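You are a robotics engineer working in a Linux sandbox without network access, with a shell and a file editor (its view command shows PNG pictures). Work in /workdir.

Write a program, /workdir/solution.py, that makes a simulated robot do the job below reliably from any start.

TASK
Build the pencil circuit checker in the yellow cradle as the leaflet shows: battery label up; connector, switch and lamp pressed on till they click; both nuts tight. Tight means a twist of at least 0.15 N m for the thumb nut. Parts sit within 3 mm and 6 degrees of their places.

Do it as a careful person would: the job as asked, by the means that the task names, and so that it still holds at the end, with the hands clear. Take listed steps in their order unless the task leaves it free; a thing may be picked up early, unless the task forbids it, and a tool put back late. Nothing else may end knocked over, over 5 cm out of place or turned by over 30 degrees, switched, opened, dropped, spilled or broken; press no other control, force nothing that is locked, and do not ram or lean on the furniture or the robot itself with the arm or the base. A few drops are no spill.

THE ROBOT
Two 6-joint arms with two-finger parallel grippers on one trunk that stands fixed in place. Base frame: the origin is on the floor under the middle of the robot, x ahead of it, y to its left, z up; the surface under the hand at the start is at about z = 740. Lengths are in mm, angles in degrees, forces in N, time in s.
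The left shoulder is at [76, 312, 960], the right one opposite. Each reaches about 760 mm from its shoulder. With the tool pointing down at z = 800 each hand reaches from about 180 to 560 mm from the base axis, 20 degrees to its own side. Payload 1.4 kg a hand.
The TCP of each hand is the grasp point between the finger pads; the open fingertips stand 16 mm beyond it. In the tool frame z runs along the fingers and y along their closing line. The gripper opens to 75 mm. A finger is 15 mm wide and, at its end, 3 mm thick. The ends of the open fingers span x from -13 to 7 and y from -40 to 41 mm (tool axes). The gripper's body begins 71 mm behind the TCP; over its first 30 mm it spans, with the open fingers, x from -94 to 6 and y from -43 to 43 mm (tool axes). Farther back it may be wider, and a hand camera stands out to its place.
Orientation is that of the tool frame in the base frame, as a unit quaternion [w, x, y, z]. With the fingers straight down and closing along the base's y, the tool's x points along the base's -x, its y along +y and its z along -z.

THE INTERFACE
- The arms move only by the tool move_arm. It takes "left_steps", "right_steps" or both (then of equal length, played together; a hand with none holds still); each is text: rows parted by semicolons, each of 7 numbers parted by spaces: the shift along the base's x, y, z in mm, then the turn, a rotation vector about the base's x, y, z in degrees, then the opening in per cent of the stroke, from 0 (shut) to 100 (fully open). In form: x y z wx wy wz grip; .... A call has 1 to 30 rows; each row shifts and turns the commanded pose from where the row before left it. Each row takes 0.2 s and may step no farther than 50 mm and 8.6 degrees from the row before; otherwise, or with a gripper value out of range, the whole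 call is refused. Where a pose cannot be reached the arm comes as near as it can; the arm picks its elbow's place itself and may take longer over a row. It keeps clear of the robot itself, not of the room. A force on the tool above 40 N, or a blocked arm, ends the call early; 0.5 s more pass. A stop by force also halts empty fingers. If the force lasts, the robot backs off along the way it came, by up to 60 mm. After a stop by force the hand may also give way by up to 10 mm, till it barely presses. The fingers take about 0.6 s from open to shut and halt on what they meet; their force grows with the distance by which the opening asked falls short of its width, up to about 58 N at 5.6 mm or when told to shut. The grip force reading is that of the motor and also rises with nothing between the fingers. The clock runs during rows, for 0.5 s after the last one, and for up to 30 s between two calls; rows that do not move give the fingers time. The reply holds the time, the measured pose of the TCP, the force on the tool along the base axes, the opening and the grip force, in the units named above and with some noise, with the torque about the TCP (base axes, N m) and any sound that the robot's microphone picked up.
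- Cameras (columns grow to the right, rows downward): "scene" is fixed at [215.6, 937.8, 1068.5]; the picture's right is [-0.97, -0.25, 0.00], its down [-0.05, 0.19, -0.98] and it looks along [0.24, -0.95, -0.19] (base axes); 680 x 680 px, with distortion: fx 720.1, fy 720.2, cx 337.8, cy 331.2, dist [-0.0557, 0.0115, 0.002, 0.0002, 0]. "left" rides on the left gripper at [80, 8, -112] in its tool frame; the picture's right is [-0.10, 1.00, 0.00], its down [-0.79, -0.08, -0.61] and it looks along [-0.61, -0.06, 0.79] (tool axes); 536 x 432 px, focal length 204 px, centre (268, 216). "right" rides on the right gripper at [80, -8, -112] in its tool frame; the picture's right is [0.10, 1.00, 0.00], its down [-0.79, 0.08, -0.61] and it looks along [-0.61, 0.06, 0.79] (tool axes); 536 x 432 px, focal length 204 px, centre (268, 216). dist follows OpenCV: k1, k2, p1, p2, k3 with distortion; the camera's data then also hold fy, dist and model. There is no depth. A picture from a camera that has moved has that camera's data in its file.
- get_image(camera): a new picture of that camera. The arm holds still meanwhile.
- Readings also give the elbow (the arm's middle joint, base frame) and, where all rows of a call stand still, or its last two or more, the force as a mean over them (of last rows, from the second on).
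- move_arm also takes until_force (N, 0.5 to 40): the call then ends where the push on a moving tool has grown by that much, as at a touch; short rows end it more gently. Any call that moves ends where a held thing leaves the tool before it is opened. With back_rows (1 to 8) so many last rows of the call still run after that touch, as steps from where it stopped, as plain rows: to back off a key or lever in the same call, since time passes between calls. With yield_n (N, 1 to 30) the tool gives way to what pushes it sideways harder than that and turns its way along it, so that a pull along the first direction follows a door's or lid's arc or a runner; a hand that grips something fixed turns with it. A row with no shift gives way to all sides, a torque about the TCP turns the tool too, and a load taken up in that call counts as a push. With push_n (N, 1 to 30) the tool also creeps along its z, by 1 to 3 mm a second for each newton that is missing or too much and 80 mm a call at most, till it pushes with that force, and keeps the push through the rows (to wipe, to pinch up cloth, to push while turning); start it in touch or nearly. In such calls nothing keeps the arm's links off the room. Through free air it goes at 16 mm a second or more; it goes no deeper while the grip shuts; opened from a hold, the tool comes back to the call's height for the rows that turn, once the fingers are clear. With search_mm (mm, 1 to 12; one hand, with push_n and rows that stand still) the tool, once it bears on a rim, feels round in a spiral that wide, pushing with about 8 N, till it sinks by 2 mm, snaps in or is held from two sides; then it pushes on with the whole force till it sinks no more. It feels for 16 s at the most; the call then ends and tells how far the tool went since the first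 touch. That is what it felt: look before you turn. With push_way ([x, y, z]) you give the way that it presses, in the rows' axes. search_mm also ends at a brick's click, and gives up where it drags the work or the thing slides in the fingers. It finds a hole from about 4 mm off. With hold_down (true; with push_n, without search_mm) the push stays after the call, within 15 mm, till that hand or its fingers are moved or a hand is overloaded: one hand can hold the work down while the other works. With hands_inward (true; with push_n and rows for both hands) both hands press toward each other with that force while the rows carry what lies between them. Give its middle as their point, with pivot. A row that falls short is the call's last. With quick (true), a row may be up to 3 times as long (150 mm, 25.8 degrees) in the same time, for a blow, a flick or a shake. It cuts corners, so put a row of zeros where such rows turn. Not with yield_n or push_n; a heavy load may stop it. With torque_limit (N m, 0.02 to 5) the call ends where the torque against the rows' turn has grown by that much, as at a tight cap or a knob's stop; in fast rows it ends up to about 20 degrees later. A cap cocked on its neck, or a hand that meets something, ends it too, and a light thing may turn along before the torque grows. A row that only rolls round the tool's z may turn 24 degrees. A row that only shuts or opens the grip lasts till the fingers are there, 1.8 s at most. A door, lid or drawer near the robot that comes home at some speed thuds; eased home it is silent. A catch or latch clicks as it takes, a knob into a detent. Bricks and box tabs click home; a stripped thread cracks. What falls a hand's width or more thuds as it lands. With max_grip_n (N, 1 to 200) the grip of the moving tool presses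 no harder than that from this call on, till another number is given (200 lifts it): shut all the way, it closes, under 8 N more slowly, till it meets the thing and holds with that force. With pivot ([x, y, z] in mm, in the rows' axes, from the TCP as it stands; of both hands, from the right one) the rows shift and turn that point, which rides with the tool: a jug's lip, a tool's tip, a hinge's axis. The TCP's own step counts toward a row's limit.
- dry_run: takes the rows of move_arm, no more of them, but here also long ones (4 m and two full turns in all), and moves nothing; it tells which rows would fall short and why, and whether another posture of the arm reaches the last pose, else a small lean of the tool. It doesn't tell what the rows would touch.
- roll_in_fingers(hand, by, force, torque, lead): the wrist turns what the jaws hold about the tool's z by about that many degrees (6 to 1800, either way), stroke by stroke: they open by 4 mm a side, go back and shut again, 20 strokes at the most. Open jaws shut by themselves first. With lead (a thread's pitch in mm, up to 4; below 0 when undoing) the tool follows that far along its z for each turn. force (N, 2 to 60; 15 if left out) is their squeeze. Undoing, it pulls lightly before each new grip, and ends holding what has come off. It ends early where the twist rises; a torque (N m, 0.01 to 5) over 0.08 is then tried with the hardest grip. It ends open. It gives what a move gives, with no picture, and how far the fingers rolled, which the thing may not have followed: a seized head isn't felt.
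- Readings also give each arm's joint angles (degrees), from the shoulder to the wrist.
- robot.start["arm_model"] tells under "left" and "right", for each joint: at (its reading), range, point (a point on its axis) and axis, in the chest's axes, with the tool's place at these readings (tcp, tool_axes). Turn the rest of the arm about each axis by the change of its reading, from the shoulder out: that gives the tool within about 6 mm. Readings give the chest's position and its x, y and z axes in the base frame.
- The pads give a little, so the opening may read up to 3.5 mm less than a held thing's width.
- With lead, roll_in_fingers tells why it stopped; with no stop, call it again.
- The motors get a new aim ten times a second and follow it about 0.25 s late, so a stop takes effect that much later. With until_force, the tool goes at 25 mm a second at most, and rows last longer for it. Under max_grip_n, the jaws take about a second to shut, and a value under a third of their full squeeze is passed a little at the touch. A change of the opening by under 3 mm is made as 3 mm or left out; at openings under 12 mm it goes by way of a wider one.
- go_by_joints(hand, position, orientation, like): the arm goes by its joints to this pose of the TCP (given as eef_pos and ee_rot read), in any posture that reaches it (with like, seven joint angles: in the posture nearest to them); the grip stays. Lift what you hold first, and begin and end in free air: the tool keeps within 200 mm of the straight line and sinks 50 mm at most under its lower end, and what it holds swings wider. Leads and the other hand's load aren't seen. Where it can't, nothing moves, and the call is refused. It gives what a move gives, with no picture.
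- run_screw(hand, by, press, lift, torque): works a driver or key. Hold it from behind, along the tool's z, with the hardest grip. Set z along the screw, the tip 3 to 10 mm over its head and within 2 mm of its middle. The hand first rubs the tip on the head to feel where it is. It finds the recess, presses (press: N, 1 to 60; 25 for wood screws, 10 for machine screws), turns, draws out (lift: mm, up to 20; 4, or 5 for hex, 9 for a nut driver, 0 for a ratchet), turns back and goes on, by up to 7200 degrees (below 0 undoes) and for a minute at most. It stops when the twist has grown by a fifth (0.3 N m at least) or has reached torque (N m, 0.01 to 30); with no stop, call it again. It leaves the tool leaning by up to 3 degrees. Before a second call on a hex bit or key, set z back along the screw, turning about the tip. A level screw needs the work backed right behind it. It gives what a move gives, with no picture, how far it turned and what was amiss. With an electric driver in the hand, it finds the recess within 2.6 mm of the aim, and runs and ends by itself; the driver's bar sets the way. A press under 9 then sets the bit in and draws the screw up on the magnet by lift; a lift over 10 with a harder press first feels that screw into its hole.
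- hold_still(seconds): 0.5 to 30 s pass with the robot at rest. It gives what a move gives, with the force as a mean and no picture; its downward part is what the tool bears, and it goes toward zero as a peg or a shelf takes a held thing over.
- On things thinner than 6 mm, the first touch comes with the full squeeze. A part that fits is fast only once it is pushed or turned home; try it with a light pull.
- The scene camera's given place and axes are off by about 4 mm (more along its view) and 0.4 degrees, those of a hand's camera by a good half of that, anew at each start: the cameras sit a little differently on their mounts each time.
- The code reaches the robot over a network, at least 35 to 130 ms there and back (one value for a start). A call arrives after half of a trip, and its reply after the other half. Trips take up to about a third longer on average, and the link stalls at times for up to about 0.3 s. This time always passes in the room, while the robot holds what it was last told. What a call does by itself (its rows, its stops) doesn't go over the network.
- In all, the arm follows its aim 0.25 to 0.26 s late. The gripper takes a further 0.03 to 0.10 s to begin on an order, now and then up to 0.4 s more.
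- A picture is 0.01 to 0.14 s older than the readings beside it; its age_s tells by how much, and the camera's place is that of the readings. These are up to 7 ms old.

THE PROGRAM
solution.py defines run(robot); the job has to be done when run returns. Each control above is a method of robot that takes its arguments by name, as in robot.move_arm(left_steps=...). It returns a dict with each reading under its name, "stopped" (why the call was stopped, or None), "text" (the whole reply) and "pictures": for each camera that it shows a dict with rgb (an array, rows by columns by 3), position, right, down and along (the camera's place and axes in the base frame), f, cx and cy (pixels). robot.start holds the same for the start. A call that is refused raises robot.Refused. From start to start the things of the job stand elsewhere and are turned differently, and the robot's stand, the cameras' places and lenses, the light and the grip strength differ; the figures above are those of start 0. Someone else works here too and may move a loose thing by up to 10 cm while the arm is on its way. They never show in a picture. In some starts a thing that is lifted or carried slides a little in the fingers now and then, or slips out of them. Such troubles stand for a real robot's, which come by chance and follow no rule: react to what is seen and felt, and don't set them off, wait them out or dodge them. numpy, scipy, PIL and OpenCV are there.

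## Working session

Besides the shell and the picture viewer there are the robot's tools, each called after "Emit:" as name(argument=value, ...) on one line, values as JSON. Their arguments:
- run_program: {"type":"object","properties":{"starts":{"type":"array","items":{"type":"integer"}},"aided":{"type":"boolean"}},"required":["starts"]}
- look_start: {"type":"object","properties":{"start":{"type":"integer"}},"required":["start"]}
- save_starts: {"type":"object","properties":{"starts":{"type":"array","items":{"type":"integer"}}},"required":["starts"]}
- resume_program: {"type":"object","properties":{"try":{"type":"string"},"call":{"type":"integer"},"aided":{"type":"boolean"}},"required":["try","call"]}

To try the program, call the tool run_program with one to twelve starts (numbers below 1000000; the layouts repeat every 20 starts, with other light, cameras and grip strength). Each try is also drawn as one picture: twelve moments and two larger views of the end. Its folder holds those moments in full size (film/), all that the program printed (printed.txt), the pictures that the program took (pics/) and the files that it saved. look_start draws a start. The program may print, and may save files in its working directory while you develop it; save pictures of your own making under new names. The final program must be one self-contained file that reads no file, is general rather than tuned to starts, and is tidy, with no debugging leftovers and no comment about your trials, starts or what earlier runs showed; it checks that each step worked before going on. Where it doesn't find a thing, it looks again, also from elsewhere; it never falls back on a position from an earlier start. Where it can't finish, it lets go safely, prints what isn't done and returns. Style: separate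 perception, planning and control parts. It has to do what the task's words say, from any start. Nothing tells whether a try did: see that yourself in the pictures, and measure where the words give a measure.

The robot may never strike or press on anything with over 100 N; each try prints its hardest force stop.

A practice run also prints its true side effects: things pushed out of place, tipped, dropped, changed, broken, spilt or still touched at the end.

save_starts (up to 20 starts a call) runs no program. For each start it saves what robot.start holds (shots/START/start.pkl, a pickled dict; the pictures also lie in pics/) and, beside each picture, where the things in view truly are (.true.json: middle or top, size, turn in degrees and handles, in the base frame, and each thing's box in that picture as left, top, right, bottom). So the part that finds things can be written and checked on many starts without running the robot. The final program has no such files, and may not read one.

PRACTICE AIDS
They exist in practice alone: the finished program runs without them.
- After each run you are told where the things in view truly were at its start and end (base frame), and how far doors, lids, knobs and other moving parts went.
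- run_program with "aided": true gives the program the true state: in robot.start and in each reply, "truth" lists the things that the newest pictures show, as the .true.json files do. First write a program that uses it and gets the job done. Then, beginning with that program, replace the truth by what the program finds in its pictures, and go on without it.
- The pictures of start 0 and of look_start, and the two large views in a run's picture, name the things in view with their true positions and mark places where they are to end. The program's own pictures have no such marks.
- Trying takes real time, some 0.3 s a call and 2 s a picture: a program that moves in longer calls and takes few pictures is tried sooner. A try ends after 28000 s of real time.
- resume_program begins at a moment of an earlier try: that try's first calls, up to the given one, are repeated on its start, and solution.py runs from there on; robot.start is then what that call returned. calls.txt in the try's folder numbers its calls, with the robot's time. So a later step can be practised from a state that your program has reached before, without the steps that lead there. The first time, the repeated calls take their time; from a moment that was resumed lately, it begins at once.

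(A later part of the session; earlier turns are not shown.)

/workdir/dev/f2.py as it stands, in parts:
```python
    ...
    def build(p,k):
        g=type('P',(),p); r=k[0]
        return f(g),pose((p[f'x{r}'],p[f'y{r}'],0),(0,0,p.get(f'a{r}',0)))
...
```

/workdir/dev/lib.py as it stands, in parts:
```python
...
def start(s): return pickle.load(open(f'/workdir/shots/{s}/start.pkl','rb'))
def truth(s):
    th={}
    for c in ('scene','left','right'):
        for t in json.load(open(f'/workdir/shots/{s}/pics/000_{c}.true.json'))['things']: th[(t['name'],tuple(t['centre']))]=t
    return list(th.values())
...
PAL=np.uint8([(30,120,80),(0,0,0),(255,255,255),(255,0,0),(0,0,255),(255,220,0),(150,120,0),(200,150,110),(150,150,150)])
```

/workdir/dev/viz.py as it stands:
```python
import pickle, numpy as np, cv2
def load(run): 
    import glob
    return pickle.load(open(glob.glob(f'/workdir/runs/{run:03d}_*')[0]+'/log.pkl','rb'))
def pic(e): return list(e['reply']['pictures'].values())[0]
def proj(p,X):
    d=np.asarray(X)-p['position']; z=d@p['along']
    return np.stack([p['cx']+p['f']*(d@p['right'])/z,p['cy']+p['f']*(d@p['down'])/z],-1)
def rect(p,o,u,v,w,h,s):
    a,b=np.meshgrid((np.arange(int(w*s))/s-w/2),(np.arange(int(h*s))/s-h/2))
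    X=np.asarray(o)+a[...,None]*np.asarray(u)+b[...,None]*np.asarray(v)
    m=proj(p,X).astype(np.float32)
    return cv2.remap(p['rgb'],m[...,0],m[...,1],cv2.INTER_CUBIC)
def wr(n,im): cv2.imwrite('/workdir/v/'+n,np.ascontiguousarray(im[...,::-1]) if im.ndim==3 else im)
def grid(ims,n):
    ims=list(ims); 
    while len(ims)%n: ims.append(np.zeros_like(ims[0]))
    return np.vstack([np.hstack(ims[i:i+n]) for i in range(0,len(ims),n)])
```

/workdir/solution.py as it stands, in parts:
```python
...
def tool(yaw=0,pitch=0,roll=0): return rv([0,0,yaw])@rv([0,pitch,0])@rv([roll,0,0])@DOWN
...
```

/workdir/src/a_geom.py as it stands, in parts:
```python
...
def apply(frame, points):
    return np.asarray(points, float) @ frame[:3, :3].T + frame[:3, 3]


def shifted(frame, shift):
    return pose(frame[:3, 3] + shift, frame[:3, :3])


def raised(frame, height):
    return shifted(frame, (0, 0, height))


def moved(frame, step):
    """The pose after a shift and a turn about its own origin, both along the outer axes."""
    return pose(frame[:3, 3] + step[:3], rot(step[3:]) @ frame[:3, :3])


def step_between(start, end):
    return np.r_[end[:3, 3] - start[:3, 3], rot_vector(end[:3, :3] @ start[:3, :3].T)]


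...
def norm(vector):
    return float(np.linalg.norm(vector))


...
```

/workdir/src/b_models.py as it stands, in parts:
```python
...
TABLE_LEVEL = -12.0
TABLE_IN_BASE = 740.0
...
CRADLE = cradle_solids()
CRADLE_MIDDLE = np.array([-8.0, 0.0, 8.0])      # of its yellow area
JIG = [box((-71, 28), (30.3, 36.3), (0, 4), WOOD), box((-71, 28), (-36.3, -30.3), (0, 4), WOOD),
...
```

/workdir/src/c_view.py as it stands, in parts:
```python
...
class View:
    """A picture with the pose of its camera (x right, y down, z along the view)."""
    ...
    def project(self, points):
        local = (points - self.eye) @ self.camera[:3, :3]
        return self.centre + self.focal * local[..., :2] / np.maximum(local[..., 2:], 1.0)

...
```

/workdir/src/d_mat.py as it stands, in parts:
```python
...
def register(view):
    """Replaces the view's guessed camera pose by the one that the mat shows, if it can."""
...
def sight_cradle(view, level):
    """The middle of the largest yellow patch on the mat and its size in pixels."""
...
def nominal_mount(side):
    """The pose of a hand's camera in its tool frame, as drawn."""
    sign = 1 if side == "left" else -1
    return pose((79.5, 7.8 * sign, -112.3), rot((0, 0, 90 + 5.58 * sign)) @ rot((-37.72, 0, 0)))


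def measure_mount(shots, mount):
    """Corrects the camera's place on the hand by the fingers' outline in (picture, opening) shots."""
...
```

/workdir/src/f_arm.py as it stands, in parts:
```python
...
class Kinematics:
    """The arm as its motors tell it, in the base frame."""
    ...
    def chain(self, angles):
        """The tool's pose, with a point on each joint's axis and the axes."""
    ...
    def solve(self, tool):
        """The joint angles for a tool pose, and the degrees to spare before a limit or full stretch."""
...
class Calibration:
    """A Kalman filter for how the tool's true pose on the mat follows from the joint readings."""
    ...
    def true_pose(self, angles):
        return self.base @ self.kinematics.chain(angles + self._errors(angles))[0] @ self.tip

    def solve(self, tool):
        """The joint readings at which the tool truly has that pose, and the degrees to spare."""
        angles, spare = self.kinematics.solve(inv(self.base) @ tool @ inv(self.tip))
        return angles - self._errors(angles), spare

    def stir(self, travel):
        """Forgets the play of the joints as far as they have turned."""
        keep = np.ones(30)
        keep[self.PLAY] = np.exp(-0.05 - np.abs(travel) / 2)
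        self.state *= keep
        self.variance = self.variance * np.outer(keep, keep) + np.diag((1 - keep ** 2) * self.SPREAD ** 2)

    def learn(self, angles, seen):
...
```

```bash
cd /workdir; sed -i 's/CRADLE_MIDDLE = np.array(\[-8.0, 0.0, 8.0\])  /CRADLE_MIDDLE = np.array([-16.0, 0.0, 8.0]) /' src/b_models.py
cat > src/h_hand.py <<'EOF'
# ======================================================================================
# Control: one hand
# ======================================================================================

FULL_OPENING = 75.0
TRAVEL_LEVEL = 58.0
JOINT_STIFFNESS = np.radians([150, 350, 300, 18, 14, 10]) * 1000     # N mm per degree


class Trouble(Exception):
    """A step did not go as it should."""


class Hand:
    """Moves one arm in terms of the true pose of its tool, which it keeps track of."""

    def __init__(self, robot, side):
        self.robot, self.side = robot, side
        self.kinematics = Kinematics(robot.start, side)
        self.calibration = Calibration(self.kinematics, pose((0, 0, TABLE_LEVEL - TABLE_IN_BASE)))
        self.mount = nominal_mount(side)
        self.angles = np.zeros(6)
        self.strain = np.zeros(6)
        self._read(robot.start)
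        self.asked_opening = self.opening

    def _read(self, reply):
        self.reply = reply
        self.opening = reply[self.side + "_gripper_width"]
        self.force = np.array(reply.get(self.side + "_mean force", reply[self.side + "_ft_force"]))
        self.torque = np.array(reply[self.side + "_ft_torque"])
        turn = Rotation.from_quat(np.roll(reply[self.side + "_ee_rot"], -1)).as_matrix()
        self._follow_reading(pose(reply[self.side + "_eef_pos"], turn))

    def _follow_reading(self, reading):
        angles = self.kinematics.solve(reading)[0]
        self.calibration.stir(angles - self.angles)
        self.reading, self.angles, self.tool = reading, angles, self.calibration.true_pose(angles)

    def spare(self, tool):
        return self.calibration.solve(tool)[1]

    def photograph(self):
        return self.robot.get_image(camera=self.side)["pictures"][self.side]

    def look(self, picture=None):
        """A view from the hand's camera, which also tells where the tool truly is."""
        view = View(picture or self.photograph())
        self._follow_reading(view.told @ inv(nominal_mount(self.side)))
        view.camera = self.tool @ self.mount
        register(view)
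        if view.registered:
            self.tool = view.camera @ inv(self.mount)
            if not self.strain.any():
                self.calibration.learn(self.angles, self.tool)
        view.screens = gripper_bodies(self.tool, self.opening)
        return view

    def send(self, steps, openings=None, **options):
        """Runs rows of steps in the base frame and returns why they were stopped, if they were."""
        openings = np.broadcast_to(self.asked_opening if openings is None else openings, len(steps))
        rows = [" ".join(f"{value:.3f}" for value in (*step, np.clip(opening / FULL_OPENING, 0, 1) * 100))
                for step, opening in zip(steps, openings)]
        self.asked_opening = openings[-1]
        for first in range(0, len(rows), 30):
            self._read(self.robot.move_arm(**{self.side + "_steps": "; ".join(rows[first:first + 30])}, **options))
            if self.reply["stopped"]:
                break
        return self.reply["stopped"]

    def steps_through(self, tools, pace):
        """The rows that lead through true tool poses and let go of any strain."""
        readings = [moved(self.reading, self.strain)]
        readings += [self.kinematics.chain(self.calibration.solve(tool)[0])[0] for tool in tools]
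        self.strain = np.zeros(6)
        steps = []
        for before, after in zip(readings, readings[1:]):
            step = step_between(before, after)
            count = int(max(norm(step[:3]) / pace, norm(step[3:]) / 8.4)) + 1
            steps += [step / count] * count
        return steps

    def move(self, *tools, opening=None, pace=20.0, **options):
        return self.send(self.steps_through(tools, pace) + [np.zeros(6)], opening, **options)

    def travel(self, target, opening=None, load=np.empty((0, 3))):
        """Goes up, across and down to a pose; load holds the corners of what is carried (tool frame)."""
        swing = self.calibration.solve(target)[0] - self.angles
        way = target[:3, 3] - self.tool[:3, 3]
        outline = np.vstack([load] + [apply(frame, solid.corners)
                                      for solids, frame in gripper_bodies(pose(), FULL_OPENING) for solid in solids])
        count = int(max(norm(way) / 30, np.abs(swing).max() / 5.5)) + 2
        path = []
        for share in (1 - np.cos(np.linspace(0, np.pi, count))) / 2:
            turn = self.calibration.true_pose(self.angles + share * swing)[:3, :3]
            waypoint = pose(self.tool[:3, 3] + share * way, turn)
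            path.append(raised(waypoint, max(0.0, TRAVEL_LEVEL - apply(waypoint, outline)[:, 2].min())))
        steps = self.steps_through(path + [target], pace=48.0) + [np.zeros(6)]
        rising = np.cumsum(np.abs(steps)[:, :3].sum(1)) <= path[0][2, 3] - self.tool[2, 3] + 10
        rising[-1] = False
        return self.send(steps, np.where(rising, self.asked_opening, self.asked_opening if opening is None else opening))

    def set_opening(self, opening, pace=FULL_OPENING):
        count = max(1, int(abs(opening - self.opening) / pace))
        self.send(np.zeros((count + 1, 6)), np.r_[np.linspace(self.opening, opening, count + 1)[1:], opening])


EOF
cat > dev/hook.py <<'EOF'


# ---------------- dev hooks
import pickle as _pk, time as _time, traceback as _tb
np.set_printoptions(suppress=True,linewidth=200,precision=2)
LOG=[]; _STD=('eef_pos','ee_rot','ft_force','ft_torque','gripper_width','grip_force','joint angles','elbow','mean force')
class _Robot:
    def __init__(s,r): s.r=r; s.start=r.start; s.Refused=r.Refused; s.n=0; s.t0=_time.time(); s.truth=r.start.get('truth')
    def __getattr__(s,name):
        def call(**kw):
            rep=getattr(s.r,name)(**kw); s.n+=1
            if 'truth' in rep: s.truth=rep['truth']
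            if name!='get_image':
                side='left' if 'left_steps' in kw or kw.get('hand')=='left' else 'right'
                rows=np.array([[float(x) for x in r.split()] for r in kw[side+'_steps'].split(';')]) if name=='move_arm' else np.zeros((1,7))
                extra={k:v for k,v in rep.items() if not k.endswith(_STD) and k not in ('text','t','pictures','truth','chest position','chest axes') and 'joints allow' not in k and v is not None}
                print('  #%d t=%.0f/%.0f'%(s.n,rep['t'],_time.time()-s.t0),side[0],name if name!='move_arm' else len(rows),rows[:,:6].sum(0).round(1),'g%.0f'%(rows[-1,6]*.75),{k:v for k,v in kw.items() if 'steps' not in k} or '','F',rep.get(side+'_mean force',rep[side+'_ft_force']),'T',rep[side+'_ft_torque'],'w',rep[side+'_gripper_width'],rep[side+'_grip_force'],extra or '')
                LOG.append(dict(kind='move',n=s.n,side=side,kw=kw,reply={k:v for k,v in rep.items() if k!='pictures'}))
            return rep
        return call
_look=Hand.look
def _logged_look(self,picture=None):
    v=_look(self,picture)
    LOG.append(dict(kind='view',n=0 if picture is self.robot.start['pictures'].get(self.side) and picture is not None else self.robot.n,side=self.side,camera=v.camera,registered=v.registered,tool=self.tool,opening=self.opening,truth=self.robot.truth,angles=self.angles))
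    if not v.registered: print('  NOT REGISTERED',self.robot.n)
    return v
Hand.look=_logged_look
_run=run
def run(robot):
    try: _run(_Robot(robot))
    finally: _pk.dump(LOG,open('log.pkl','wb'))
EOF
cat > dev/exp_survey.py <<'EOF'
DOWN=np.diag([-1.,1,-1])
def tool_at(p,yaw=0,pitch=0): return pose(p,rot((0,0,yaw))@rot((0,-pitch,0))@DOWN)
def run(robot):
    hands={s:Hand(robot,s) for s in ('left','right')}
    board=np.array([t for t in robot.start['truth'] if 'board' in t['name']][0]['centre'])*[1,1,0]+[0,0,752]
    rng=np.random.default_rng(int(abs(robot.start['left_eef_pos'][0]*10)))
    def go(h,T):
        if h.spare(T)<2: return False
        h.travel(T); m=h.tool; h.look(); print('pred err',step_between(m,h.tool),'miss',step_between(T,h.tool)); return True
    def park(h): h.travel(tool_at(np.array([240,420 if h.side=='left' else -420,960])-board))
    for h in hands.values():
        v=View(robot.start['pictures'][h.side]); c,n=sight_cradle(v,752)
        h.mount=measure_mount([(robot.start['pictures'][h.side],75)],h.mount)
        v.camera=shifted(v.told,CRADLE_MIDDLE-c); register(v); v.camera=shifted(v.camera,-50*np.round((sight_cradle(v,0)[0]-CRADLE_MIDDLE)/50))
        h.calibration=Calibration(h.kinematics,pose(CRADLE_MIDDLE-c)); h.calibration.learn(h.angles,v.camera@inv(h.mount)); h.look(); park(h)
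    things={(t['name'],tuple(t['centre'])) for t in robot.start['truth']}
    for h,g in ((hands['left'],1),(hands['right'],-1)):
        for y in (0,125,250):
            go(h,tool_at((-70,g*y,100))); things|={(t['name'],tuple(t['centre'])) for t in robot.truth}
        done=[]
        for n,c in sorted(things,key=lambda t:-g*t[1][1]):
            c=c-board
            if c[1]*g<-1 or not any(k in n for k in ('batt','pencil','bar','nut','plug','cradle')) or any(norm(c-d)<5 for d in done): continue
            done.append(c)
            for k in range(2):
                for t in range(30):
                    if go(h,tool_at((c[0]+rng.normal()*5,c[1]+rng.normal()*5,78 if k==0 else 62),rng.uniform(-70,70)*k-g*20,rng.uniform(20 if c[0]>90 else 0,30+t))): break
        park(h)
EOF
cat > build.sh <<'EOF'
#!/bin/sh
# build.sh [extra files]: src + extras + dev hooks
cd /workdir; cat src/*.py "$@" dev/hook.py > solution.py; python3 -m py_compile solution.py
EOF
chmod +x build.sh; ./build.sh dev/exp_survey.py
```

```text
(no output)
```

Emit:
run_program(starts=[3], aided=true)

```text
start 3: the program ran to its end; ended at 103 s after 64 calls; force stops 0; side effects: none; picture: runs/007_start3/film.png
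truly, at the start (base frame, mm): kit battery middle [524.0, 160.0, 761.0], turned -90.0 degrees; probe pencil middle [473.0, 80.0, 769.0], turned -1.0 degrees; probe pencil middle [473.0, 30.0, 769.0], turned -1.0 degrees; clamp bar middle [523.0, -2.0, 756.0], turned -49.0 degrees; clamp bar middle [456.0, -187.0, 756.0], turned -92.0 degrees; battery connector middle [425.0, 160.0, 759.0], turned -90.0 degrees; thumb nut middle [369.0, -181.0, 759.0], turned -32.0 degrees; thumb nut middle [339.0, -275.0, 759.0], turned 166.0 degrees; plug-in switch middle [645.0, -353.0, 750.0], turned -94.0 degrees; plug-in lamp middle [479.0, -361.0, 767.0], turned 141.0 degrees; grey school sock middle [362.0, 464.0, 748.0], its own corners (two of the hem, then the upper outer ends) [[397.0, 606.0, 749.0], [296.0, 470.0, 749.0], [372.0, 312.0, 750.0], [421.0, 340.0, 751.0]], the middle of its top edge [366.0, 492.0, 745.0], 100% lying open; sock tray middle [400.0, 463.0, 746.0], turned -90.0 degrees; grey school sock middle [446.0, 464.0, 748.0], its own corners (two of the hem, then the upper outer ends) [[481.0, 606.0, 749.0], [380.0, 470.0, 749.0], [456.0, 312.0, 750.0], [505.0, 340.0, 751.0]], the middle of its top edge [450.0, 492.0, 745.0], 100% lying open; checker cradle middle [454.0, -95.0, 773.0], turned -90.0 degrees; green work board middle [475.0, -95.0, 755.0], turned -90.0 degrees; pink wiping cloth middle [626.0, 409.0, 766.0], its own corners [[660.0, 321.0, 753.0], [649.0, 391.0, 745.0], [591.0, 531.0, 786.0], [664.0, 350.0, 777.0]], 24% lying open
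truly, at the end (base frame, mm): kit battery middle [463.0, 126.0, 761.0], turned -97.0 degrees; probe pencil middle [473.0, 80.0, 769.0], turned 0.0 degrees; probe pencil middle [473.0, 30.0, 769.0], turned 0.0 degrees; clamp bar middle [523.0, -2.0, 756.0], turned -49.0 degrees; clamp bar middle [456.0, -187.0, 756.0], turned -92.0 degrees; battery connector middle [425.0, 160.0, 759.0], turned -90.0 degrees; thumb nut middle [369.0, -181.0, 759.0], turned -32.0 degrees; thumb nut middle [339.0, -275.0, 759.0], turned 166.0 degrees; plug-in switch middle [645.0, -353.0, 750.0], turned -94.0 degrees; plug-in lamp middle [479.0, -361.0, 767.0], turned 141.0 degrees; grey school sock middle [362.0, 464.0, 748.0], its own corners (two of the hem, then the upper outer ends) [[397.0, 606.0, 749.0], [296.0, 470.0, 749.0], [372.0, 312.0, 750.0], [421.0, 340.0, 751.0]], the middle of its top edge [366.0, 492.0, 745.0], 100% lying open; sock tray middle [400.0, 463.0, 746.0], turned -90.0 degrees; grey school sock middle [446.0, 464.0, 748.0], its own corners (two of the hem, then the upper outer ends) [[481.0, 606.0, 749.0], [380.0, 470.0, 749.0], [456.0, 312.0, 750.0], [505.0, 340.0, 751.0]], the middle of its top edge [450.0, 492.0, 745.0], 100% lying open; pink wiping cloth middle [626.0, 409.0, 766.0], its own corners [[660.0, 321.0, 753.0], [649.0, 391.0, 745.0], [591.0, 531.0, 786.0], [664.0, 350.0, 777.0]], 24% lying open; checker cradle middle [454.0, -95.0, 773.0], turned -90.0 degrees; washing tray middle [645.0, 463.0, 757.0], turned -90.0 degrees
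0 0.1 
pred err [-0.88  1.6   0.33 -0.16  0.23  0.24] miss [-1.39  0.07 -0.34 -0.54  0.49 -0.16]
  #42 t=69/100 r 9 [  3.    6.3 -12.9  -4.1   9.2  22.9] g75  F [-0.6, -0.2, 0.1] T [0.0, 0.02, -0.02] w 75.0 0.1 
pred err [-0.16 -0.28  0.24  0.11 -0.16  0.03] miss [ 0.95 -0.97  3.46  0.49 -0.53 -0.19]
  #44 t=72/103 r 12 [168.7   1.    8.8   7.9 -15.3 -22.6] g75  F [-0.99, 0.17, 0.13] T [-0.02, 0.01, -0.01] w 75.0 0.0 
pred err [-3.1  -0.32 -0.71 -0.02  0.06 -0.03] miss [-3.69 -1.62 -1.94 -0.71  0.17  0.48]
  #46 t=74/106 r 5 [-11.4  16.6 -13.8   1.8  -1.2  10.3] g75  F [-0.3, -0.1, -0.4] T [-0.03, -0.02, -0.01] w 75.0 0.0 
pred err [ 0.34  0.34 -0.63  0.07  0.23  0.1 ] miss [ 2.12  0.33  1.05 -0.03  0.   -0.54]
  #48 t=79/113 r 20 [-303.4   65.1   15.8   -5.5    9.3  -10. ] g75  F [0.71, 0.1, -0.39] T [0.0, -0.01, 0.05] w 75.0 0.1 
pred err [-0.78 -1.49  0.17  0.14 -0.12  0.19] miss [-0.42 -0.72 -1.83  0.65 -0.05  0.94]
  #50 t=82/118 r 13 [ -5.4  -7.  -13.2  -5.5   1.8 -51.2] g75  F [0.3, 0.2, 0.3] T [0.0, 0.04, 0.02] w 75.0 0.2 
pred err [-0.17 -0.32  0.67  0.28 -0.05  0.23] miss [-2.64  0.19  1.77  0.49  0.26 -0.19]
  #52 t=85/121 r 13 [126.9  96.   13.1   3.3  -1.7  50.7] g75  F [-0.2, -0.6, 0.3] T [0.01, -0.03, 0.03] w 75.0 0.0 
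pred err [-0.34 -1.51 -0.16  0.04  0.09 -0.01] miss [ 0.82 -2.22 -1.85 -0.16 -0.34 -0.54]
  #54 t=88/125 r 10 [ -6.4  -9.2 -13.7   5.   -1.9  33.2] g75  F [-0.5, -0.5, 0.3] T [-0.01, 0.01, -0.03] w 75.0 0.1 
pred err [-0.13  0.43  0.13  0.01 -0.01  0.18] miss [-0.37  2.01  2.67 -0.27  0.17 -0.  ]
  #56 t=91/129 r 12 [-75.8   4.3  19.4 -19.4  22.3 -30.6] g75  F [0.1, -1.0, 0.5] T [-0.01, -0.01, -0.01] w 75.0 0.1 
pred err [ 0.02 -1.03  0.29  0.18 -0.08 -0.03] miss [ 1.28 -0.86 -1.51  0.69 -0.44  0.54]
  #58 t=94/134 r 11 [  5.5   2.7 -21.3  13.7 -23.3  15.2] g75  F [0.1, 0.1, 0.4] T [-0.03, 0.02, -0.01] w 75.0 0.0 
pred err [-1.09  0.08  0.3   0.01  0.1   0.31] miss [-1.13 -0.66  0.41 -0.43  0.37 -0.45]
  #60 t=97/139 r 13 [ 69.2  93.1  19.5  -8.3  12.2 -16. ] g75  F [-1.8, 0.2, -0.8] T [0.01, -0.01, 0.01] w 75.0 0.0 
pred err [ 0.32 -1.25 -0.07  0.    0.15 -0.07] miss [ 1.68  0.21 -0.36  0.53 -0.13  0.55]
  #62 t=99/142 r 6 [  6.7  -9.2 -16.2   1.5  -1.6  15.5] g75  F [0.6, -0.4, 0.4] T [-0.02, -0.06, 0.0] w 75.0 0.1 
pred err [-0.51  0.85  0.32 -0.02  0.07  0.2 ] miss [-1.54  0.86  0.97 -0.66  0.09 -0.55]
  #64 t=103/148 r 17 [-212.5 -309.   148.3   -4.3   15.   -35.6] g75  F [-0.8, 0.5, -0.3] T [0.0, 0.0, -0.01] w 75.0 0.0
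```

```bash
cd /workdir; python3 - <<'EOF'
s=open('dev/hook.py').read()
s=s.replace("LOG=[];","_say=print; _trace=open('trace.txt','w')\ndef note(*a): _say(*a,file=_trace,flush=True)\ndef print(*a): note(*a); _say(*a)\nLOG=[];")
s=s.replace("print('  #%d","note('  #%d").replace("print('  NOT","note('  NOT")
open('dev/hook.py','w').write(s)
EOF
sed -i "s/print('pred/note('pred/" dev/exp_survey.py; ./build.sh dev/exp_survey.py
```

```text
(no output)
```

Emit:
run_program(starts=[20,29,35,37,33,48], aided=true)

```text
start 20: the program ran to its end; ended at 98 s after 64 calls; force stops 0; side effects: none; picture: runs/008_start20/film.png
truly, at the start (base frame, mm): kit battery middle [574.0, 310.0, 761.0], turned -90.0 degrees; probe pencil middle [523.0, 230.0, 769.0], turned 0.0 degrees; probe pencil middle [523.0, 180.0, 769.0], turned 0.0 degrees; clamp bar middle [608.0, 148.0, 756.0], turned -160.0 degrees; clamp bar middle [571.0, -27.0, 756.0], turned 120.0 degrees; battery connector middle [475.0, 310.0, 759.0], turned -90.0 degrees; thumb nut middle [379.0, -13.0, 759.0], turned -135.0 degrees; thumb nut middle [390.0, -134.0, 759.0], turned 63.0 degrees; plug-in switch middle [441.0, -254.0, 765.0], turned 122.0 degrees; plug-in lamp middle [572.0, -270.0, 767.0], turned -27.0 degrees; checker cradle middle [503.0, 55.0, 773.0], turned -90.0 degrees; green work board middle [525.0, 55.0, 755.0], turned -90.0 degrees
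truly, at the end (base frame, mm): kit battery middle [574.0, 310.0, 761.0], turned -90.0 degrees; probe pencil middle [523.0, 230.0, 769.0], turned 0.0 degrees; probe pencil middle [523.0, 180.0, 769.0], turned 0.0 degrees; clamp bar middle [608.0, 148.0, 756.0], turned -160.0 degrees; clamp bar middle [571.0, -27.0, 756.0], turned 120.0 degrees; battery connector middle [475.0, 310.0, 759.0], turned -90.0 degrees; thumb nut middle [379.0, -13.0, 759.0], turned -135.0 degrees; thumb nut middle [390.0, -134.0, 759.0], turned 63.0 degrees; plug-in switch middle [441.0, -254.0, 765.0], turned 122.0 degrees; plug-in lamp middle [572.0, -270.0, 767.0], turned -27.0 degrees; grey school sock middle [412.0, 614.0, 748.0], its own corners (two of the hem, then the upper outer ends) [[447.0, 756.0, 749.0], [346.0, 620.0, 749.0], [422.0, 462.0, 750.0], [471.0, 490.0, 751.0]], the middle of its top edge [416.0, 642.0, 745.0], 100% lying open; sock tray middle [450.0, 613.0, 746.0], turned -90.0 degrees; grey school sock middle [496.0, 614.0, 748.0], its own corners (two of the hem, then the upper outer ends) [[531.0, 756.0, 749.0], [430.0, 620.0, 749.0], [506.0, 462.0, 750.0], [555.0, 490.0, 751.0]], the middle of its top edge [500.0, 642.0, 745.0], 100% lying open

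start 29: the program ran to its end; ended at 108 s after 66 calls; force stops 0; side effects: none; picture: runs/008_start29/film.png
truly, at the start (base frame, mm): kit battery middle [424.0, 260.0, 761.0], turned -90.0 degrees; probe pencil middle [373.0, 180.0, 769.0], turned -4.0 degrees; probe pencil middle [373.0, 130.0, 769.0], turned -4.0 degrees; clamp bar middle [206.0, 44.0, 747.0], turned -89.0 degrees; clamp bar middle [497.0, 10.0, 756.0], turned 13.0 degrees; battery connector middle [325.0, 260.0, 759.0], turned -90.0 degrees; thumb nut middle [450.0, 74.0, 759.0], turned -32.0 degrees; thumb nut middle [279.0, -161.0, 759.0], turned -164.0 degrees; plug-in switch middle [310.0, -223.0, 765.0], turned -70.0 degrees; plug-in lamp middle [312.0, -297.0, 767.0], turned -153.0 degrees; checker cradle middle [353.0, 5.0, 773.0], turned -90.0 degrees; green work board middle [375.0, 5.0, 755.0], turned -90.0 degrees; circuit checker leaflet middle [671.0, -4.0, 873.0], turned -90.0 degrees; pink wiping cloth middle [526.0, 508.0, 766.0], its own corners [[561.0, 420.0, 753.0], [549.0, 491.0, 745.0], [491.0, 631.0, 786.0], [564.0, 449.0, 777.0]], 24% lying open; grey school sock middle [346.0, 564.0, 748.0], its own corners (two of the hem, then the upper outer ends) [[381.0, 705.0, 749.0], [280.0, 570.0, 749.0], [356.0, 412.0, 750.0], [405.0, 440.0, 751.0]], the middle of its top edge [351.0, 592.0, 745.0], 100% lying open; grey school sock middle [262.0, 564.0, 748.0], its own corners (two of the hem, then the upper outer ends) [[297.0, 705.0, 749.0], [196.0, 570.0, 749.0], [272.0, 412.0, 750.0], [321.0, 440.0, 751.0]], the middle of its top edge [267.0, 592.0, 745.0], 100% lying open
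truly, at the end (base frame, mm): kit battery middle [424.0, 260.0, 761.0], turned -90.0 degrees; probe pencil middle [373.0, 180.0, 769.0], turned -4.0 degrees; probe pencil middle [373.0, 130.0, 769.0], turned -4.0 degrees; clamp bar middle [206.0, 44.0, 747.0], turned -89.0 degrees; clamp bar middle [497.0, 10.0, 756.0], turned 13.0 degrees; battery connector middle [325.0, 260.0, 759.0], turned -90.0 degrees; thumb nut middle [450.0, 74.0, 759.0], turned -32.0 degrees; thumb nut middle [279.0, -161.0, 759.0], turned -164.0 degrees; plug-in switch middle [310.0, -223.0, 765.0], turned -70.0 degrees; plug-in lamp middle [312.0, -297.0, 767.0], turned -153.0 degrees; grey school sock middle [262.0, 564.0, 748.0], its own corners (two of the hem, then the upper outer ends) [[297.0, 705.0, 749.0], [196.0, 570.0, 749.0], [272.0, 412.0, 750.0], [321.0, 440.0, 751.0]], the middle of its top edge [267.0, 592.0, 745.0], 100% lying open; sock tray middle [300.0, 563.0, 746.0], turned -90.0 degrees; grey school sock middle [346.0, 564.0, 748.0], its own corners (two of the hem, then the upper outer ends) [[381.0, 705.0, 749.0], [280.0, 570.0, 749.0], [356.0, 412.0, 750.0], [405.0, 440.0, 751.0]], the middle of its top edge [351.0, 592.0, 745.0], 100% lying open; pink wiping cloth middle [526.0, 508.0, 766.0], its own corners [[561.0, 420.0, 753.0], [549.0, 491.0, 745.0], [491.0, 631.0, 786.0], [564.0, 449.0, 777.0]], 24% lying open; washing tray middle [545.0, 563.0, 757.0], turned -90.0 degrees; blue wiping cloth middle [545.0, 650.0, 762.0], its own corners [[589.0, 633.0, 745.0], [533.0, 559.0, 746.0], [530.0, 688.0, 775.0], [603.0, 736.0, 757.0]], 24% lying open

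start 35: the program ran to its end; ended at 111 s after 66 calls; force stops 0; side effects: none; picture: runs/008_start35/film.png
truly, at the start (base frame, mm): kit battery middle [474.0, 210.0, 761.0], turned -90.0 degrees; probe pencil middle [423.0, 130.0, 769.0], turned -4.0 degrees; probe pencil middle [423.0, 80.0, 769.0], turned -4.0 degrees; clamp bar middle [547.0, -90.0, 756.0], turned 29.0 degrees; clamp bar middle [319.0, -144.0, 756.0], turned -81.0 degrees; battery connector middle [375.0, 210.0, 759.0], turned -90.0 degrees; thumb nut middle [511.0, 10.0, 759.0], turned -165.0 degrees; thumb nut middle [389.0, -204.0, 759.0], turned 9.0 degrees; plug-in switch middle [429.0, -401.0, 748.0], turned 159.0 degrees; plug-in lamp middle [307.0, -359.0, 767.0], turned 30.0 degrees; checker cradle middle [403.0, -45.0, 773.0], turned -90.0 degrees; grey school sock middle [312.0, 514.0, 748.0], its own corners (two of the hem, then the upper outer ends) [[347.0, 655.0, 749.0], [246.0, 520.0, 749.0], [322.0, 362.0, 750.0], [371.0, 390.0, 751.0]], the middle of its top edge [317.0, 542.0, 745.0], 100% lying open; sock tray middle [350.0, 513.0, 746.0], turned -90.0 degrees; green work board middle [425.0, -45.0, 755.0], turned -90.0 degrees; grey school sock middle [396.0, 514.0, 748.0], its own corners (two of the hem, then the upper outer ends) [[431.0, 655.0, 749.0], [330.0, 520.0, 749.0], [406.0, 362.0, 750.0], [455.0, 390.0, 751.0]], the middle of its top edge [401.0, 542.0, 745.0], 100% lying open; pink wiping cloth middle [576.0, 458.0, 766.0], its own corners [[611.0, 370.0, 753.0], [599.0, 441.0, 745.0], [541.0, 581.0, 786.0], [614.0, 399.0, 777.0]], 24% lying open
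truly, at the end (base frame, mm): kit battery middle [474.0, 210.0, 761.0], turned -90.0 degrees; probe pencil middle [423.0, 130.0, 769.0], turned -4.0 degrees; probe pencil middle [423.0, 80.0, 769.0], turned -4.0 degrees; clamp bar middle [547.0, -90.0, 756.0], turned 29.0 degrees; clamp bar middle [319.0, -144.0, 756.0], turned -81.0 degrees; battery connector middle [375.0, 210.0, 759.0], turned -90.0 degrees; thumb nut middle [511.0, 10.0, 759.0], turned -165.0 degrees; thumb nut middle [389.0, -204.0, 759.0], turned 9.0 degrees; plug-in switch middle [429.0, -401.0, 748.0], turned 159.0 degrees; plug-in lamp middle [307.0, -359.0, 767.0], turned 30.0 degrees; grey school sock middle [312.0, 514.0, 748.0], its own corners (two of the hem, then the upper outer ends) [[347.0, 655.0, 749.0], [246.0, 520.0, 749.0], [322.0, 362.0, 750.0], [371.0, 390.0, 751.0]], the middle of its top edge [317.0, 542.0, 745.0], 100% lying open; sock tray middle [350.0, 513.0, 746.0], turned -90.0 degrees; grey school sock middle [396.0, 514.0, 748.0], its own corners (two of the hem, then the upper outer ends) [[431.0, 655.0, 749.0], [330.0, 520.0, 749.0], [406.0, 362.0, 750.0], [455.0, 390.0, 751.0]], the middle of its top edge [401.0, 542.0, 745.0], 100% lying open; pink wiping cloth middle [576.0, 458.0, 766.0], its own corners [[611.0, 370.0, 753.0], [599.0, 441.0, 745.0], [541.0, 581.0, 786.0], [614.0, 399.0, 777.0]], 24% lying open; washing tray middle [595.0, 513.0, 757.0], turned -90.0 degrees

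start 37: the program ran to its end; ended at 104 s after 64 calls; force stops 0; side effects: none; picture: runs/008_start37/film.png
truly, at the start (base frame, mm): kit battery middle [424.0, 210.0, 761.0], turned -90.0 degrees; probe pencil middle [373.0, 130.0, 769.0], turned -1.0 degrees; probe pencil middle [373.0, 80.0, 769.0], turned -1.0 degrees; clamp bar middle [498.0, -65.0, 756.0], turned 154.0 degrees; clamp bar middle [503.0, 17.0, 756.0], turned -110.0 degrees; battery connector middle [325.0, 210.0, 759.0], turned -90.0 degrees; thumb nut middle [390.0, -163.0, 759.0], turned -140.0 degrees; thumb nut middle [243.0, -200.0, 759.0], turned -111.0 degrees; plug-in switch middle [453.0, -316.0, 765.0], turned -95.0 degrees; plug-in lamp middle [404.0, -392.0, 756.0], turned -23.0 degrees; grey school sock middle [262.0, 514.0, 748.0], its own corners (two of the hem, then the upper outer ends) [[297.0, 655.0, 749.0], [196.0, 520.0, 749.0], [272.0, 362.0, 750.0], [321.0, 390.0, 751.0]], the middle of its top edge [267.0, 542.0, 745.0], 100% lying open; sock tray middle [300.0, 513.0, 746.0], turned -90.0 degrees; grey school sock middle [346.0, 514.0, 748.0], its own corners (two of the hem, then the upper outer ends) [[381.0, 655.0, 749.0], [280.0, 520.0, 749.0], [356.0, 362.0, 750.0], [405.0, 390.0, 751.0]], the middle of its top edge [351.0, 542.0, 745.0], 100% lying open; checker cradle middle [353.0, -45.0, 773.0], turned -90.0 degrees; green work board middle [375.0, -45.0, 755.0], turned -90.0 degrees; pink wiping cloth middle [526.0, 458.0, 766.0], its own corners [[561.0, 370.0, 753.0], [549.0, 441.0, 745.0], [491.0, 581.0, 786.0], [564.0, 399.0, 777.0]], 24% lying open
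truly, at the end (base frame, mm): kit battery middle [424.0, 210.0, 761.0], turned -90.0 degrees; probe pencil middle [373.0, 130.0, 769.0], turned -1.0 degrees; probe pencil middle [373.0, 80.0, 769.0], turned -1.0 degrees; clamp bar middle [498.0, -65.0, 756.0], turned 154.0 degrees; clamp bar middle [503.0, 17.0, 756.0], turned -110.0 degrees; battery connector middle [325.0, 210.0, 759.0], turned -90.0 degrees; thumb nut middle [390.0, -163.0, 759.0], turned -140.0 degrees; thumb nut middle [243.0, -200.0, 759.0], turned -111.0 degrees; plug-in switch middle [453.0, -316.0, 765.0], turned -95.0 degrees; plug-in lamp middle [404.0, -392.0, 756.0], turned -23.0 degrees; grey school sock middle [262.0, 514.0, 748.0], its own corners (two of the hem, then the upper outer ends) [[297.0, 655.0, 749.0], [196.0, 520.0, 749.0], [272.0, 362.0, 750.0], [321.0, 390.0, 751.0]], the middle of its top edge [267.0, 542.0, 745.0], 100% lying open; sock tray middle [300.0, 513.0, 746.0], turned -90.0 degrees; grey school sock middle [346.0, 514.0, 748.0], its own corners (two of the hem, then the upper outer ends) [[381.0, 655.0, 749.0], [280.0, 520.0, 749.0], [356.0, 362.0, 750.0], [405.0, 390.0, 751.0]], the middle of its top edge [351.0, 542.0, 745.0], 100% lying open; washing tray middle [545.0, 513.0, 757.0], turned -90.0 degrees; checker cradle middle [353.0, -45.0, 773.0], turned -90.0 degrees

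start 33: the program ran to its end; ended at 102 s after 66 calls; force stops 0; side effects: none; picture: runs/008_start33/film.png
truly, at the start (base frame, mm): kit battery middle [374.0, 310.0, 761.0], turned -90.0 degrees; probe pencil middle [323.0, 230.0, 769.0], turned 0.0 degrees; probe pencil middle [323.0, 180.0, 769.0], turned 0.0 degrees; clamp bar middle [464.0, -59.0, 756.0], turned -88.0 degrees; clamp bar middle [419.0, 209.0, 756.0], turned -164.0 degrees; battery connector middle [275.0, 310.0, 759.0], turned -90.0 degrees; thumb nut middle [312.0, -74.0, 759.0], turned 168.0 degrees; thumb nut middle [221.0, -126.0, 759.0], turned -2.0 degrees; plug-in switch middle [216.0, -169.0, 765.0], turned -179.0 degrees; plug-in lamp middle [236.0, -265.0, 767.0], turned 57.0 degrees; checker cradle middle [303.0, 55.0, 773.0], turned -90.0 degrees; green work board middle [325.0, 55.0, 755.0], turned -90.0 degrees; circuit checker leaflet middle [616.0, 5.0, 873.0], turned -92.0 degrees; pink wiping cloth middle [476.0, 559.0, 766.0], its own corners [[510.0, 471.0, 753.0], [499.0, 541.0, 745.0], [441.0, 681.0, 786.0], [514.0, 499.0, 777.0]], 24% lying open; grey school sock middle [296.0, 614.0, 748.0], its own corners (two of the hem, then the upper outer ends) [[331.0, 756.0, 749.0], [230.0, 620.0, 749.0], [306.0, 462.0, 750.0], [355.0, 490.0, 751.0]], the middle of its top edge [300.0, 642.0, 745.0], 100% lying open; grey school sock middle [212.0, 614.0, 748.0], its own corners (two of the hem, then the upper outer ends) [[247.0, 756.0, 749.0], [146.0, 620.0, 749.0], [222.0, 462.0, 750.0], [271.0, 490.0, 751.0]], the middle of its top edge [216.0, 642.0, 745.0], 100% lying open
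truly, at the end (base frame, mm): kit battery middle [374.0, 310.0, 761.0], turned -90.0 degrees; probe pencil middle [323.0, 230.0, 769.0], turned 0.0 degrees; probe pencil middle [323.0, 180.0, 769.0], turned 0.0 degrees; clamp bar middle [464.0, -59.0, 756.0], turned -88.0 degrees; clamp bar middle [419.0, 209.0, 756.0], turned -164.0 degrees; battery connector middle [275.0, 310.0, 759.0], turned -90.0 degrees; thumb nut middle [312.0, -74.0, 759.0], turned 168.0 degrees; thumb nut middle [221.0, -126.0, 759.0], turned -2.0 degrees; plug-in switch middle [216.0, -169.0, 765.0], turned -179.0 degrees; plug-in lamp middle [236.0, -265.0, 767.0], turned 57.0 degrees; grey school sock middle [212.0, 614.0, 748.0], its own corners (two of the hem, then the upper outer ends) [[247.0, 756.0, 749.0], [146.0, 620.0, 749.0], [222.0, 462.0, 750.0], [271.0, 490.0, 751.0]], the middle of its top edge [216.0, 642.0, 745.0], 100% lying open; grey school sock middle [296.0, 614.0, 748.0], its own corners (two of the hem, then the upper outer ends) [[331.0, 756.0, 749.0], [230.0, 620.0, 749.0], [306.0, 462.0, 750.0], [355.0, 490.0, 751.0]], the middle of its top edge [300.0, 642.0, 745.0], 100% lying open; sock tray middle [250.0, 613.0, 746.0], turned -90.0 degrees; pink wiping cloth middle [476.0, 559.0, 766.0], its own corners [[510.0, 471.0, 753.0], [499.0, 541.0, 745.0], [441.0, 681.0, 786.0], [514.0, 499.0, 777.0]], 24% lying open; washing tray middle [495.0, 613.0, 757.0], turned -90.0 degrees; shirt tub middle [540.0, -555.0, 775.0], turned 0.0 degrees

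start 48: the program ran to its end; ended at 108 s after 66 calls; force stops 0; side effects: none; picture: runs/008_start48/film.png
truly, at the start (base frame, mm): kit battery middle [424.0, 210.0, 761.0], turned -90.0 degrees; probe pencil middle [373.0, 130.0, 769.0], turned -1.0 degrees; probe pencil middle [373.0, 80.0, 769.0], turned -1.0 degrees; clamp bar middle [407.0, 125.0, 756.0], turned 98.0 degrees; clamp bar middle [479.0, 8.0, 756.0], turned -116.0 degrees; battery connector middle [325.0, 210.0, 759.0], turned -90.0 degrees; thumb nut middle [442.0, -158.0, 759.0], turned 114.0 degrees; thumb nut middle [267.0, -230.0, 759.0], turned 137.0 degrees; plug-in switch middle [291.0, -336.0, 765.0], turned 80.0 degrees; plug-in lamp middle [513.0, -309.0, 767.0], turned -60.0 degrees; checker cradle middle [354.0, -45.0, 773.0], turned -90.0 degrees; green work board middle [375.0, -45.0, 755.0], turned -90.0 degrees; circuit checker leaflet middle [656.0, -87.0, 873.0], turned -87.0 degrees; grey school sock middle [346.0, 514.0, 748.0], its own corners (two of the hem, then the upper outer ends) [[381.0, 656.0, 749.0], [280.0, 520.0, 749.0], [356.0, 362.0, 750.0], [405.0, 390.0, 751.0]], the middle of its top edge [350.0, 542.0, 745.0], 100% lying open; pink wiping cloth middle [526.0, 459.0, 766.0], its own corners [[560.0, 371.0, 753.0], [549.0, 441.0, 745.0], [491.0, 581.0, 786.0], [564.0, 399.0, 777.0]], 24% lying open; grey school sock middle [262.0, 514.0, 748.0], its own corners (two of the hem, then the upper outer ends) [[297.0, 656.0, 749.0], [196.0, 520.0, 749.0], [272.0, 362.0, 750.0], [321.0, 390.0, 751.0]], the middle of its top edge [266.0, 542.0, 745.0], 100% lying open
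truly, at the end (base frame, mm): probe pencil middle [373.0, 130.0, 769.0], turned -1.0 degrees; probe pencil middle [373.0, 80.0, 769.0], turned -1.0 degrees; clamp bar middle [407.0, 125.0, 756.0], turned 98.0 degrees; clamp bar middle [479.0, 8.0, 756.0], turned -116.0 degrees; battery connector middle [325.0, 210.0, 759.0], turned -90.0 degrees; thumb nut middle [442.0, -158.0, 759.0], turned 114.0 degrees; thumb nut middle [267.0, -230.0, 759.0], turned 137.0 degrees; plug-in switch middle [291.0, -336.0, 765.0], turned 80.0 degrees; plug-in lamp middle [513.0, -309.0, 767.0], turned -60.0 degrees; sock tray middle [300.0, 513.0, 746.0], turned -90.0 degrees; pink wiping cloth middle [526.0, 459.0, 766.0], its own corners [[560.0, 371.0, 753.0], [549.0, 441.0, 745.0], [491.0, 581.0, 786.0], [564.0, 399.0, 777.0]], 24% lying open; washing tray middle [545.0, 513.0, 757.0], turned -90.0 degrees; blue wiping cloth middle [545.0, 600.0, 762.0], its own corners [[588.0, 583.0, 745.0], [532.0, 510.0, 746.0], [530.0, 638.0, 775.0], [603.0, 687.0, 757.0]], 24% lying open; checker cradle middle [354.0, -45.0, 773.0], turned -90.0 degrees
```

```bash
cd /workdir; grep -c NOT runs/008*/trace.txt; grep -h "stopped\|reach" runs/008*/trace.txt | cut -c1-260 | head; tail -qn1 runs/008*/trace.txt | cut -c1-30
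```

```text
runs/008_start20/trace.txt:0
runs/008_start29/trace.txt:0
runs/008_start33/trace.txt:1
runs/008_start35/trace.txt:0
runs/008_start37/trace.txt:2
runs/008_start48/trace.txt:0
  #33 t=52/69 l 9 [ -0.8   9.4 -14.   -1.9  -2.  -28.1] g75  F [0.2, -1.7, -0.1] T [0.03, 0.03, 0.06] w 74.9 0.0 {'left hand out of reach, approached as far as the arm can': "row 4 (row 4: the arm would meet the robot's body; short by 1.0 mm and 3.0 degrees)"}
  #42 t=69/96 r 10 [-30.5 -74.4 -25.7   5.7 -24.4  18.8] g75  F [-0.1, 0.4, -0.1] T [-0.03, 0.02, -0.06] w 75.1 0.0 {'right hand out of reach, approached as far as the arm can': "row 5 (row 5: the arm would meet the robot's body; short by 6.0 mm and 2.0 degree
  #44 t=70/98 r 12 [ -8.1 -17.5 -29.9   5.5 -11.5  40.2] g75  F [1.2, -0.2, 0.2] T [0.0, 0.01, -0.01] w 75.1 0.1 {'right hand out of reach, approached as far as the arm can': "row 3 (row 3: the arm would meet the robot's body; short by 3.0 mm and 4.0 degrees)"
  #46 t=72/100 r 9 [-24.9  64.3 -12.7   0.6 -15.7   8.2] g75  F [1.2, -0.4, -0.1] T [-0.02, 0.01, 0.0] w 75.1 0.0 {'right hand out of reach, approached as far as the arm can': "row 2 (row 2: the arm would meet the robot's body; short by 5.0 mm and 1.0 degrees)
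  #64 t=98/135 r 22 [-254.5 -4
  #66 t=108/137 r 22 [-112.7 -
  #66 t=102/140 r 20 [ -62.9 -
  #66 t=111/152 r 18 [-164.1 -
  #64 t=104/149 r 20 [-107.2 -
  #66 t=108/137 r 17 [-119.3 -
```

```bash
cd /workdir; cat >> dev/lib.py <<'EOF'
def rundir(run,s=None): return sorted(glob.glob(f'/workdir/runs/{run:03d}_*'+('' if s is None else f'start{s}')))[0]
def log(run,s=None): return pickle.load(open(rundir(run,s)+'/log.pkl','rb'))
def picture(d,n,side):
    p=json.load(open(f'{d}/pics/{n:03d}_{side}.json')); p['rgb']=cv2.imread(f'{d}/pics/{n:03d}_{side}.png')[...,::-1].copy(); return p
def views(run,s=None,only=None):
    d=rundir(run,s); out={}
    for e in log(run,s):
        if e['kind']=='view' and (only is None or e['n'] in only):
            try: p=picture(d,e['n'],e['side'])
            except FileNotFoundError: continue
            v=View(p,e['camera']); v.registered=e['registered']; v.screens=gripper_bodies(e['tool'],e['opening']); v.e=e; v.pic=p; out[e['n']]=v
    return out
def board_of(s): return np.array([t for t in truth(s%20) if 'board' in t['name']][0]['centre'])*[1,1,0]+[0,0,752]
def crop(v,c,r=22,size=160,img=None,interp=cv2.INTER_CUBIC):
    p=v.project(np.array(c,float)); w=2*r*v.focal/((c-v.eye)@v.camera[:3,2]); s=size/w
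    M=np.array([[s,0,size/2-s*p[0]],[0,s,size/2-s*p[1]]])
    return np.ascontiguousarray(np.clip(cv2.warpAffine(v.rgb if img is None else img,M,(size,size),flags=interp),0,255).astype(np.uint8)[::-1,::-1])
def label(im,t,c=(255,255,0)):
    im=np.ascontiguousarray(im); cv2.putText(im,str(t),(2,12),0,.42,c,1); return im
EOF
cat > dev/t2.py <<'EOF'
exec(open('/workdir/dev/lib.py').read())
rows=[]
for run,s in ((7,3),(8,20),(8,29),(8,35),(8,37),(8,33),(8,48)):
    V=views(run,s); b=board_of(s); r=[]
    for name in ('kit battery','battery connector','probe pencil','clamp bar','thumb nut','plug-in switch','plug-in lamp'):
        c=[(norm(t['centre']-b-v.e['tool'][:3,3]),n,t['centre']-b) for n,v in V.items() for t in v.e['truth'] if t['name']==name]
        _,n,c=min(c,key=lambda x:x[0]); v=V[n]; rr=35 if name[-3:] in ('ery','bar','cil') else 22
        r+=[crop(v,c,rr,140),crop(v,c,rr,140,PAL[v.colours],cv2.INTER_NEAREST)]
    rows+=r
    print(s,[n for n,v in V.items() if not v.registered],{tuple(t['centre']) for v in V.values() for t in v.e['truth'] if 'kit' in t['name']})
wr('a.png',grid(rows,14))
EOF
python3 dev/t2.py
```

```text
3 [] {(463.0, 126.0, 761.0), (524.0, 160.0, 761.0)}
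20 [] {(574.0, 310.0, 761.0)}
29 [] {(424.0, 260.0, 761.0)}
35 [] {(474.0, 210.0, 761.0)}
37 [] {(424.0, 210.0, 761.0)}
33 [49] {(374.0, 310.0, 761.0)}
48 [] {(424.0, 210.0, 761.0)}
```

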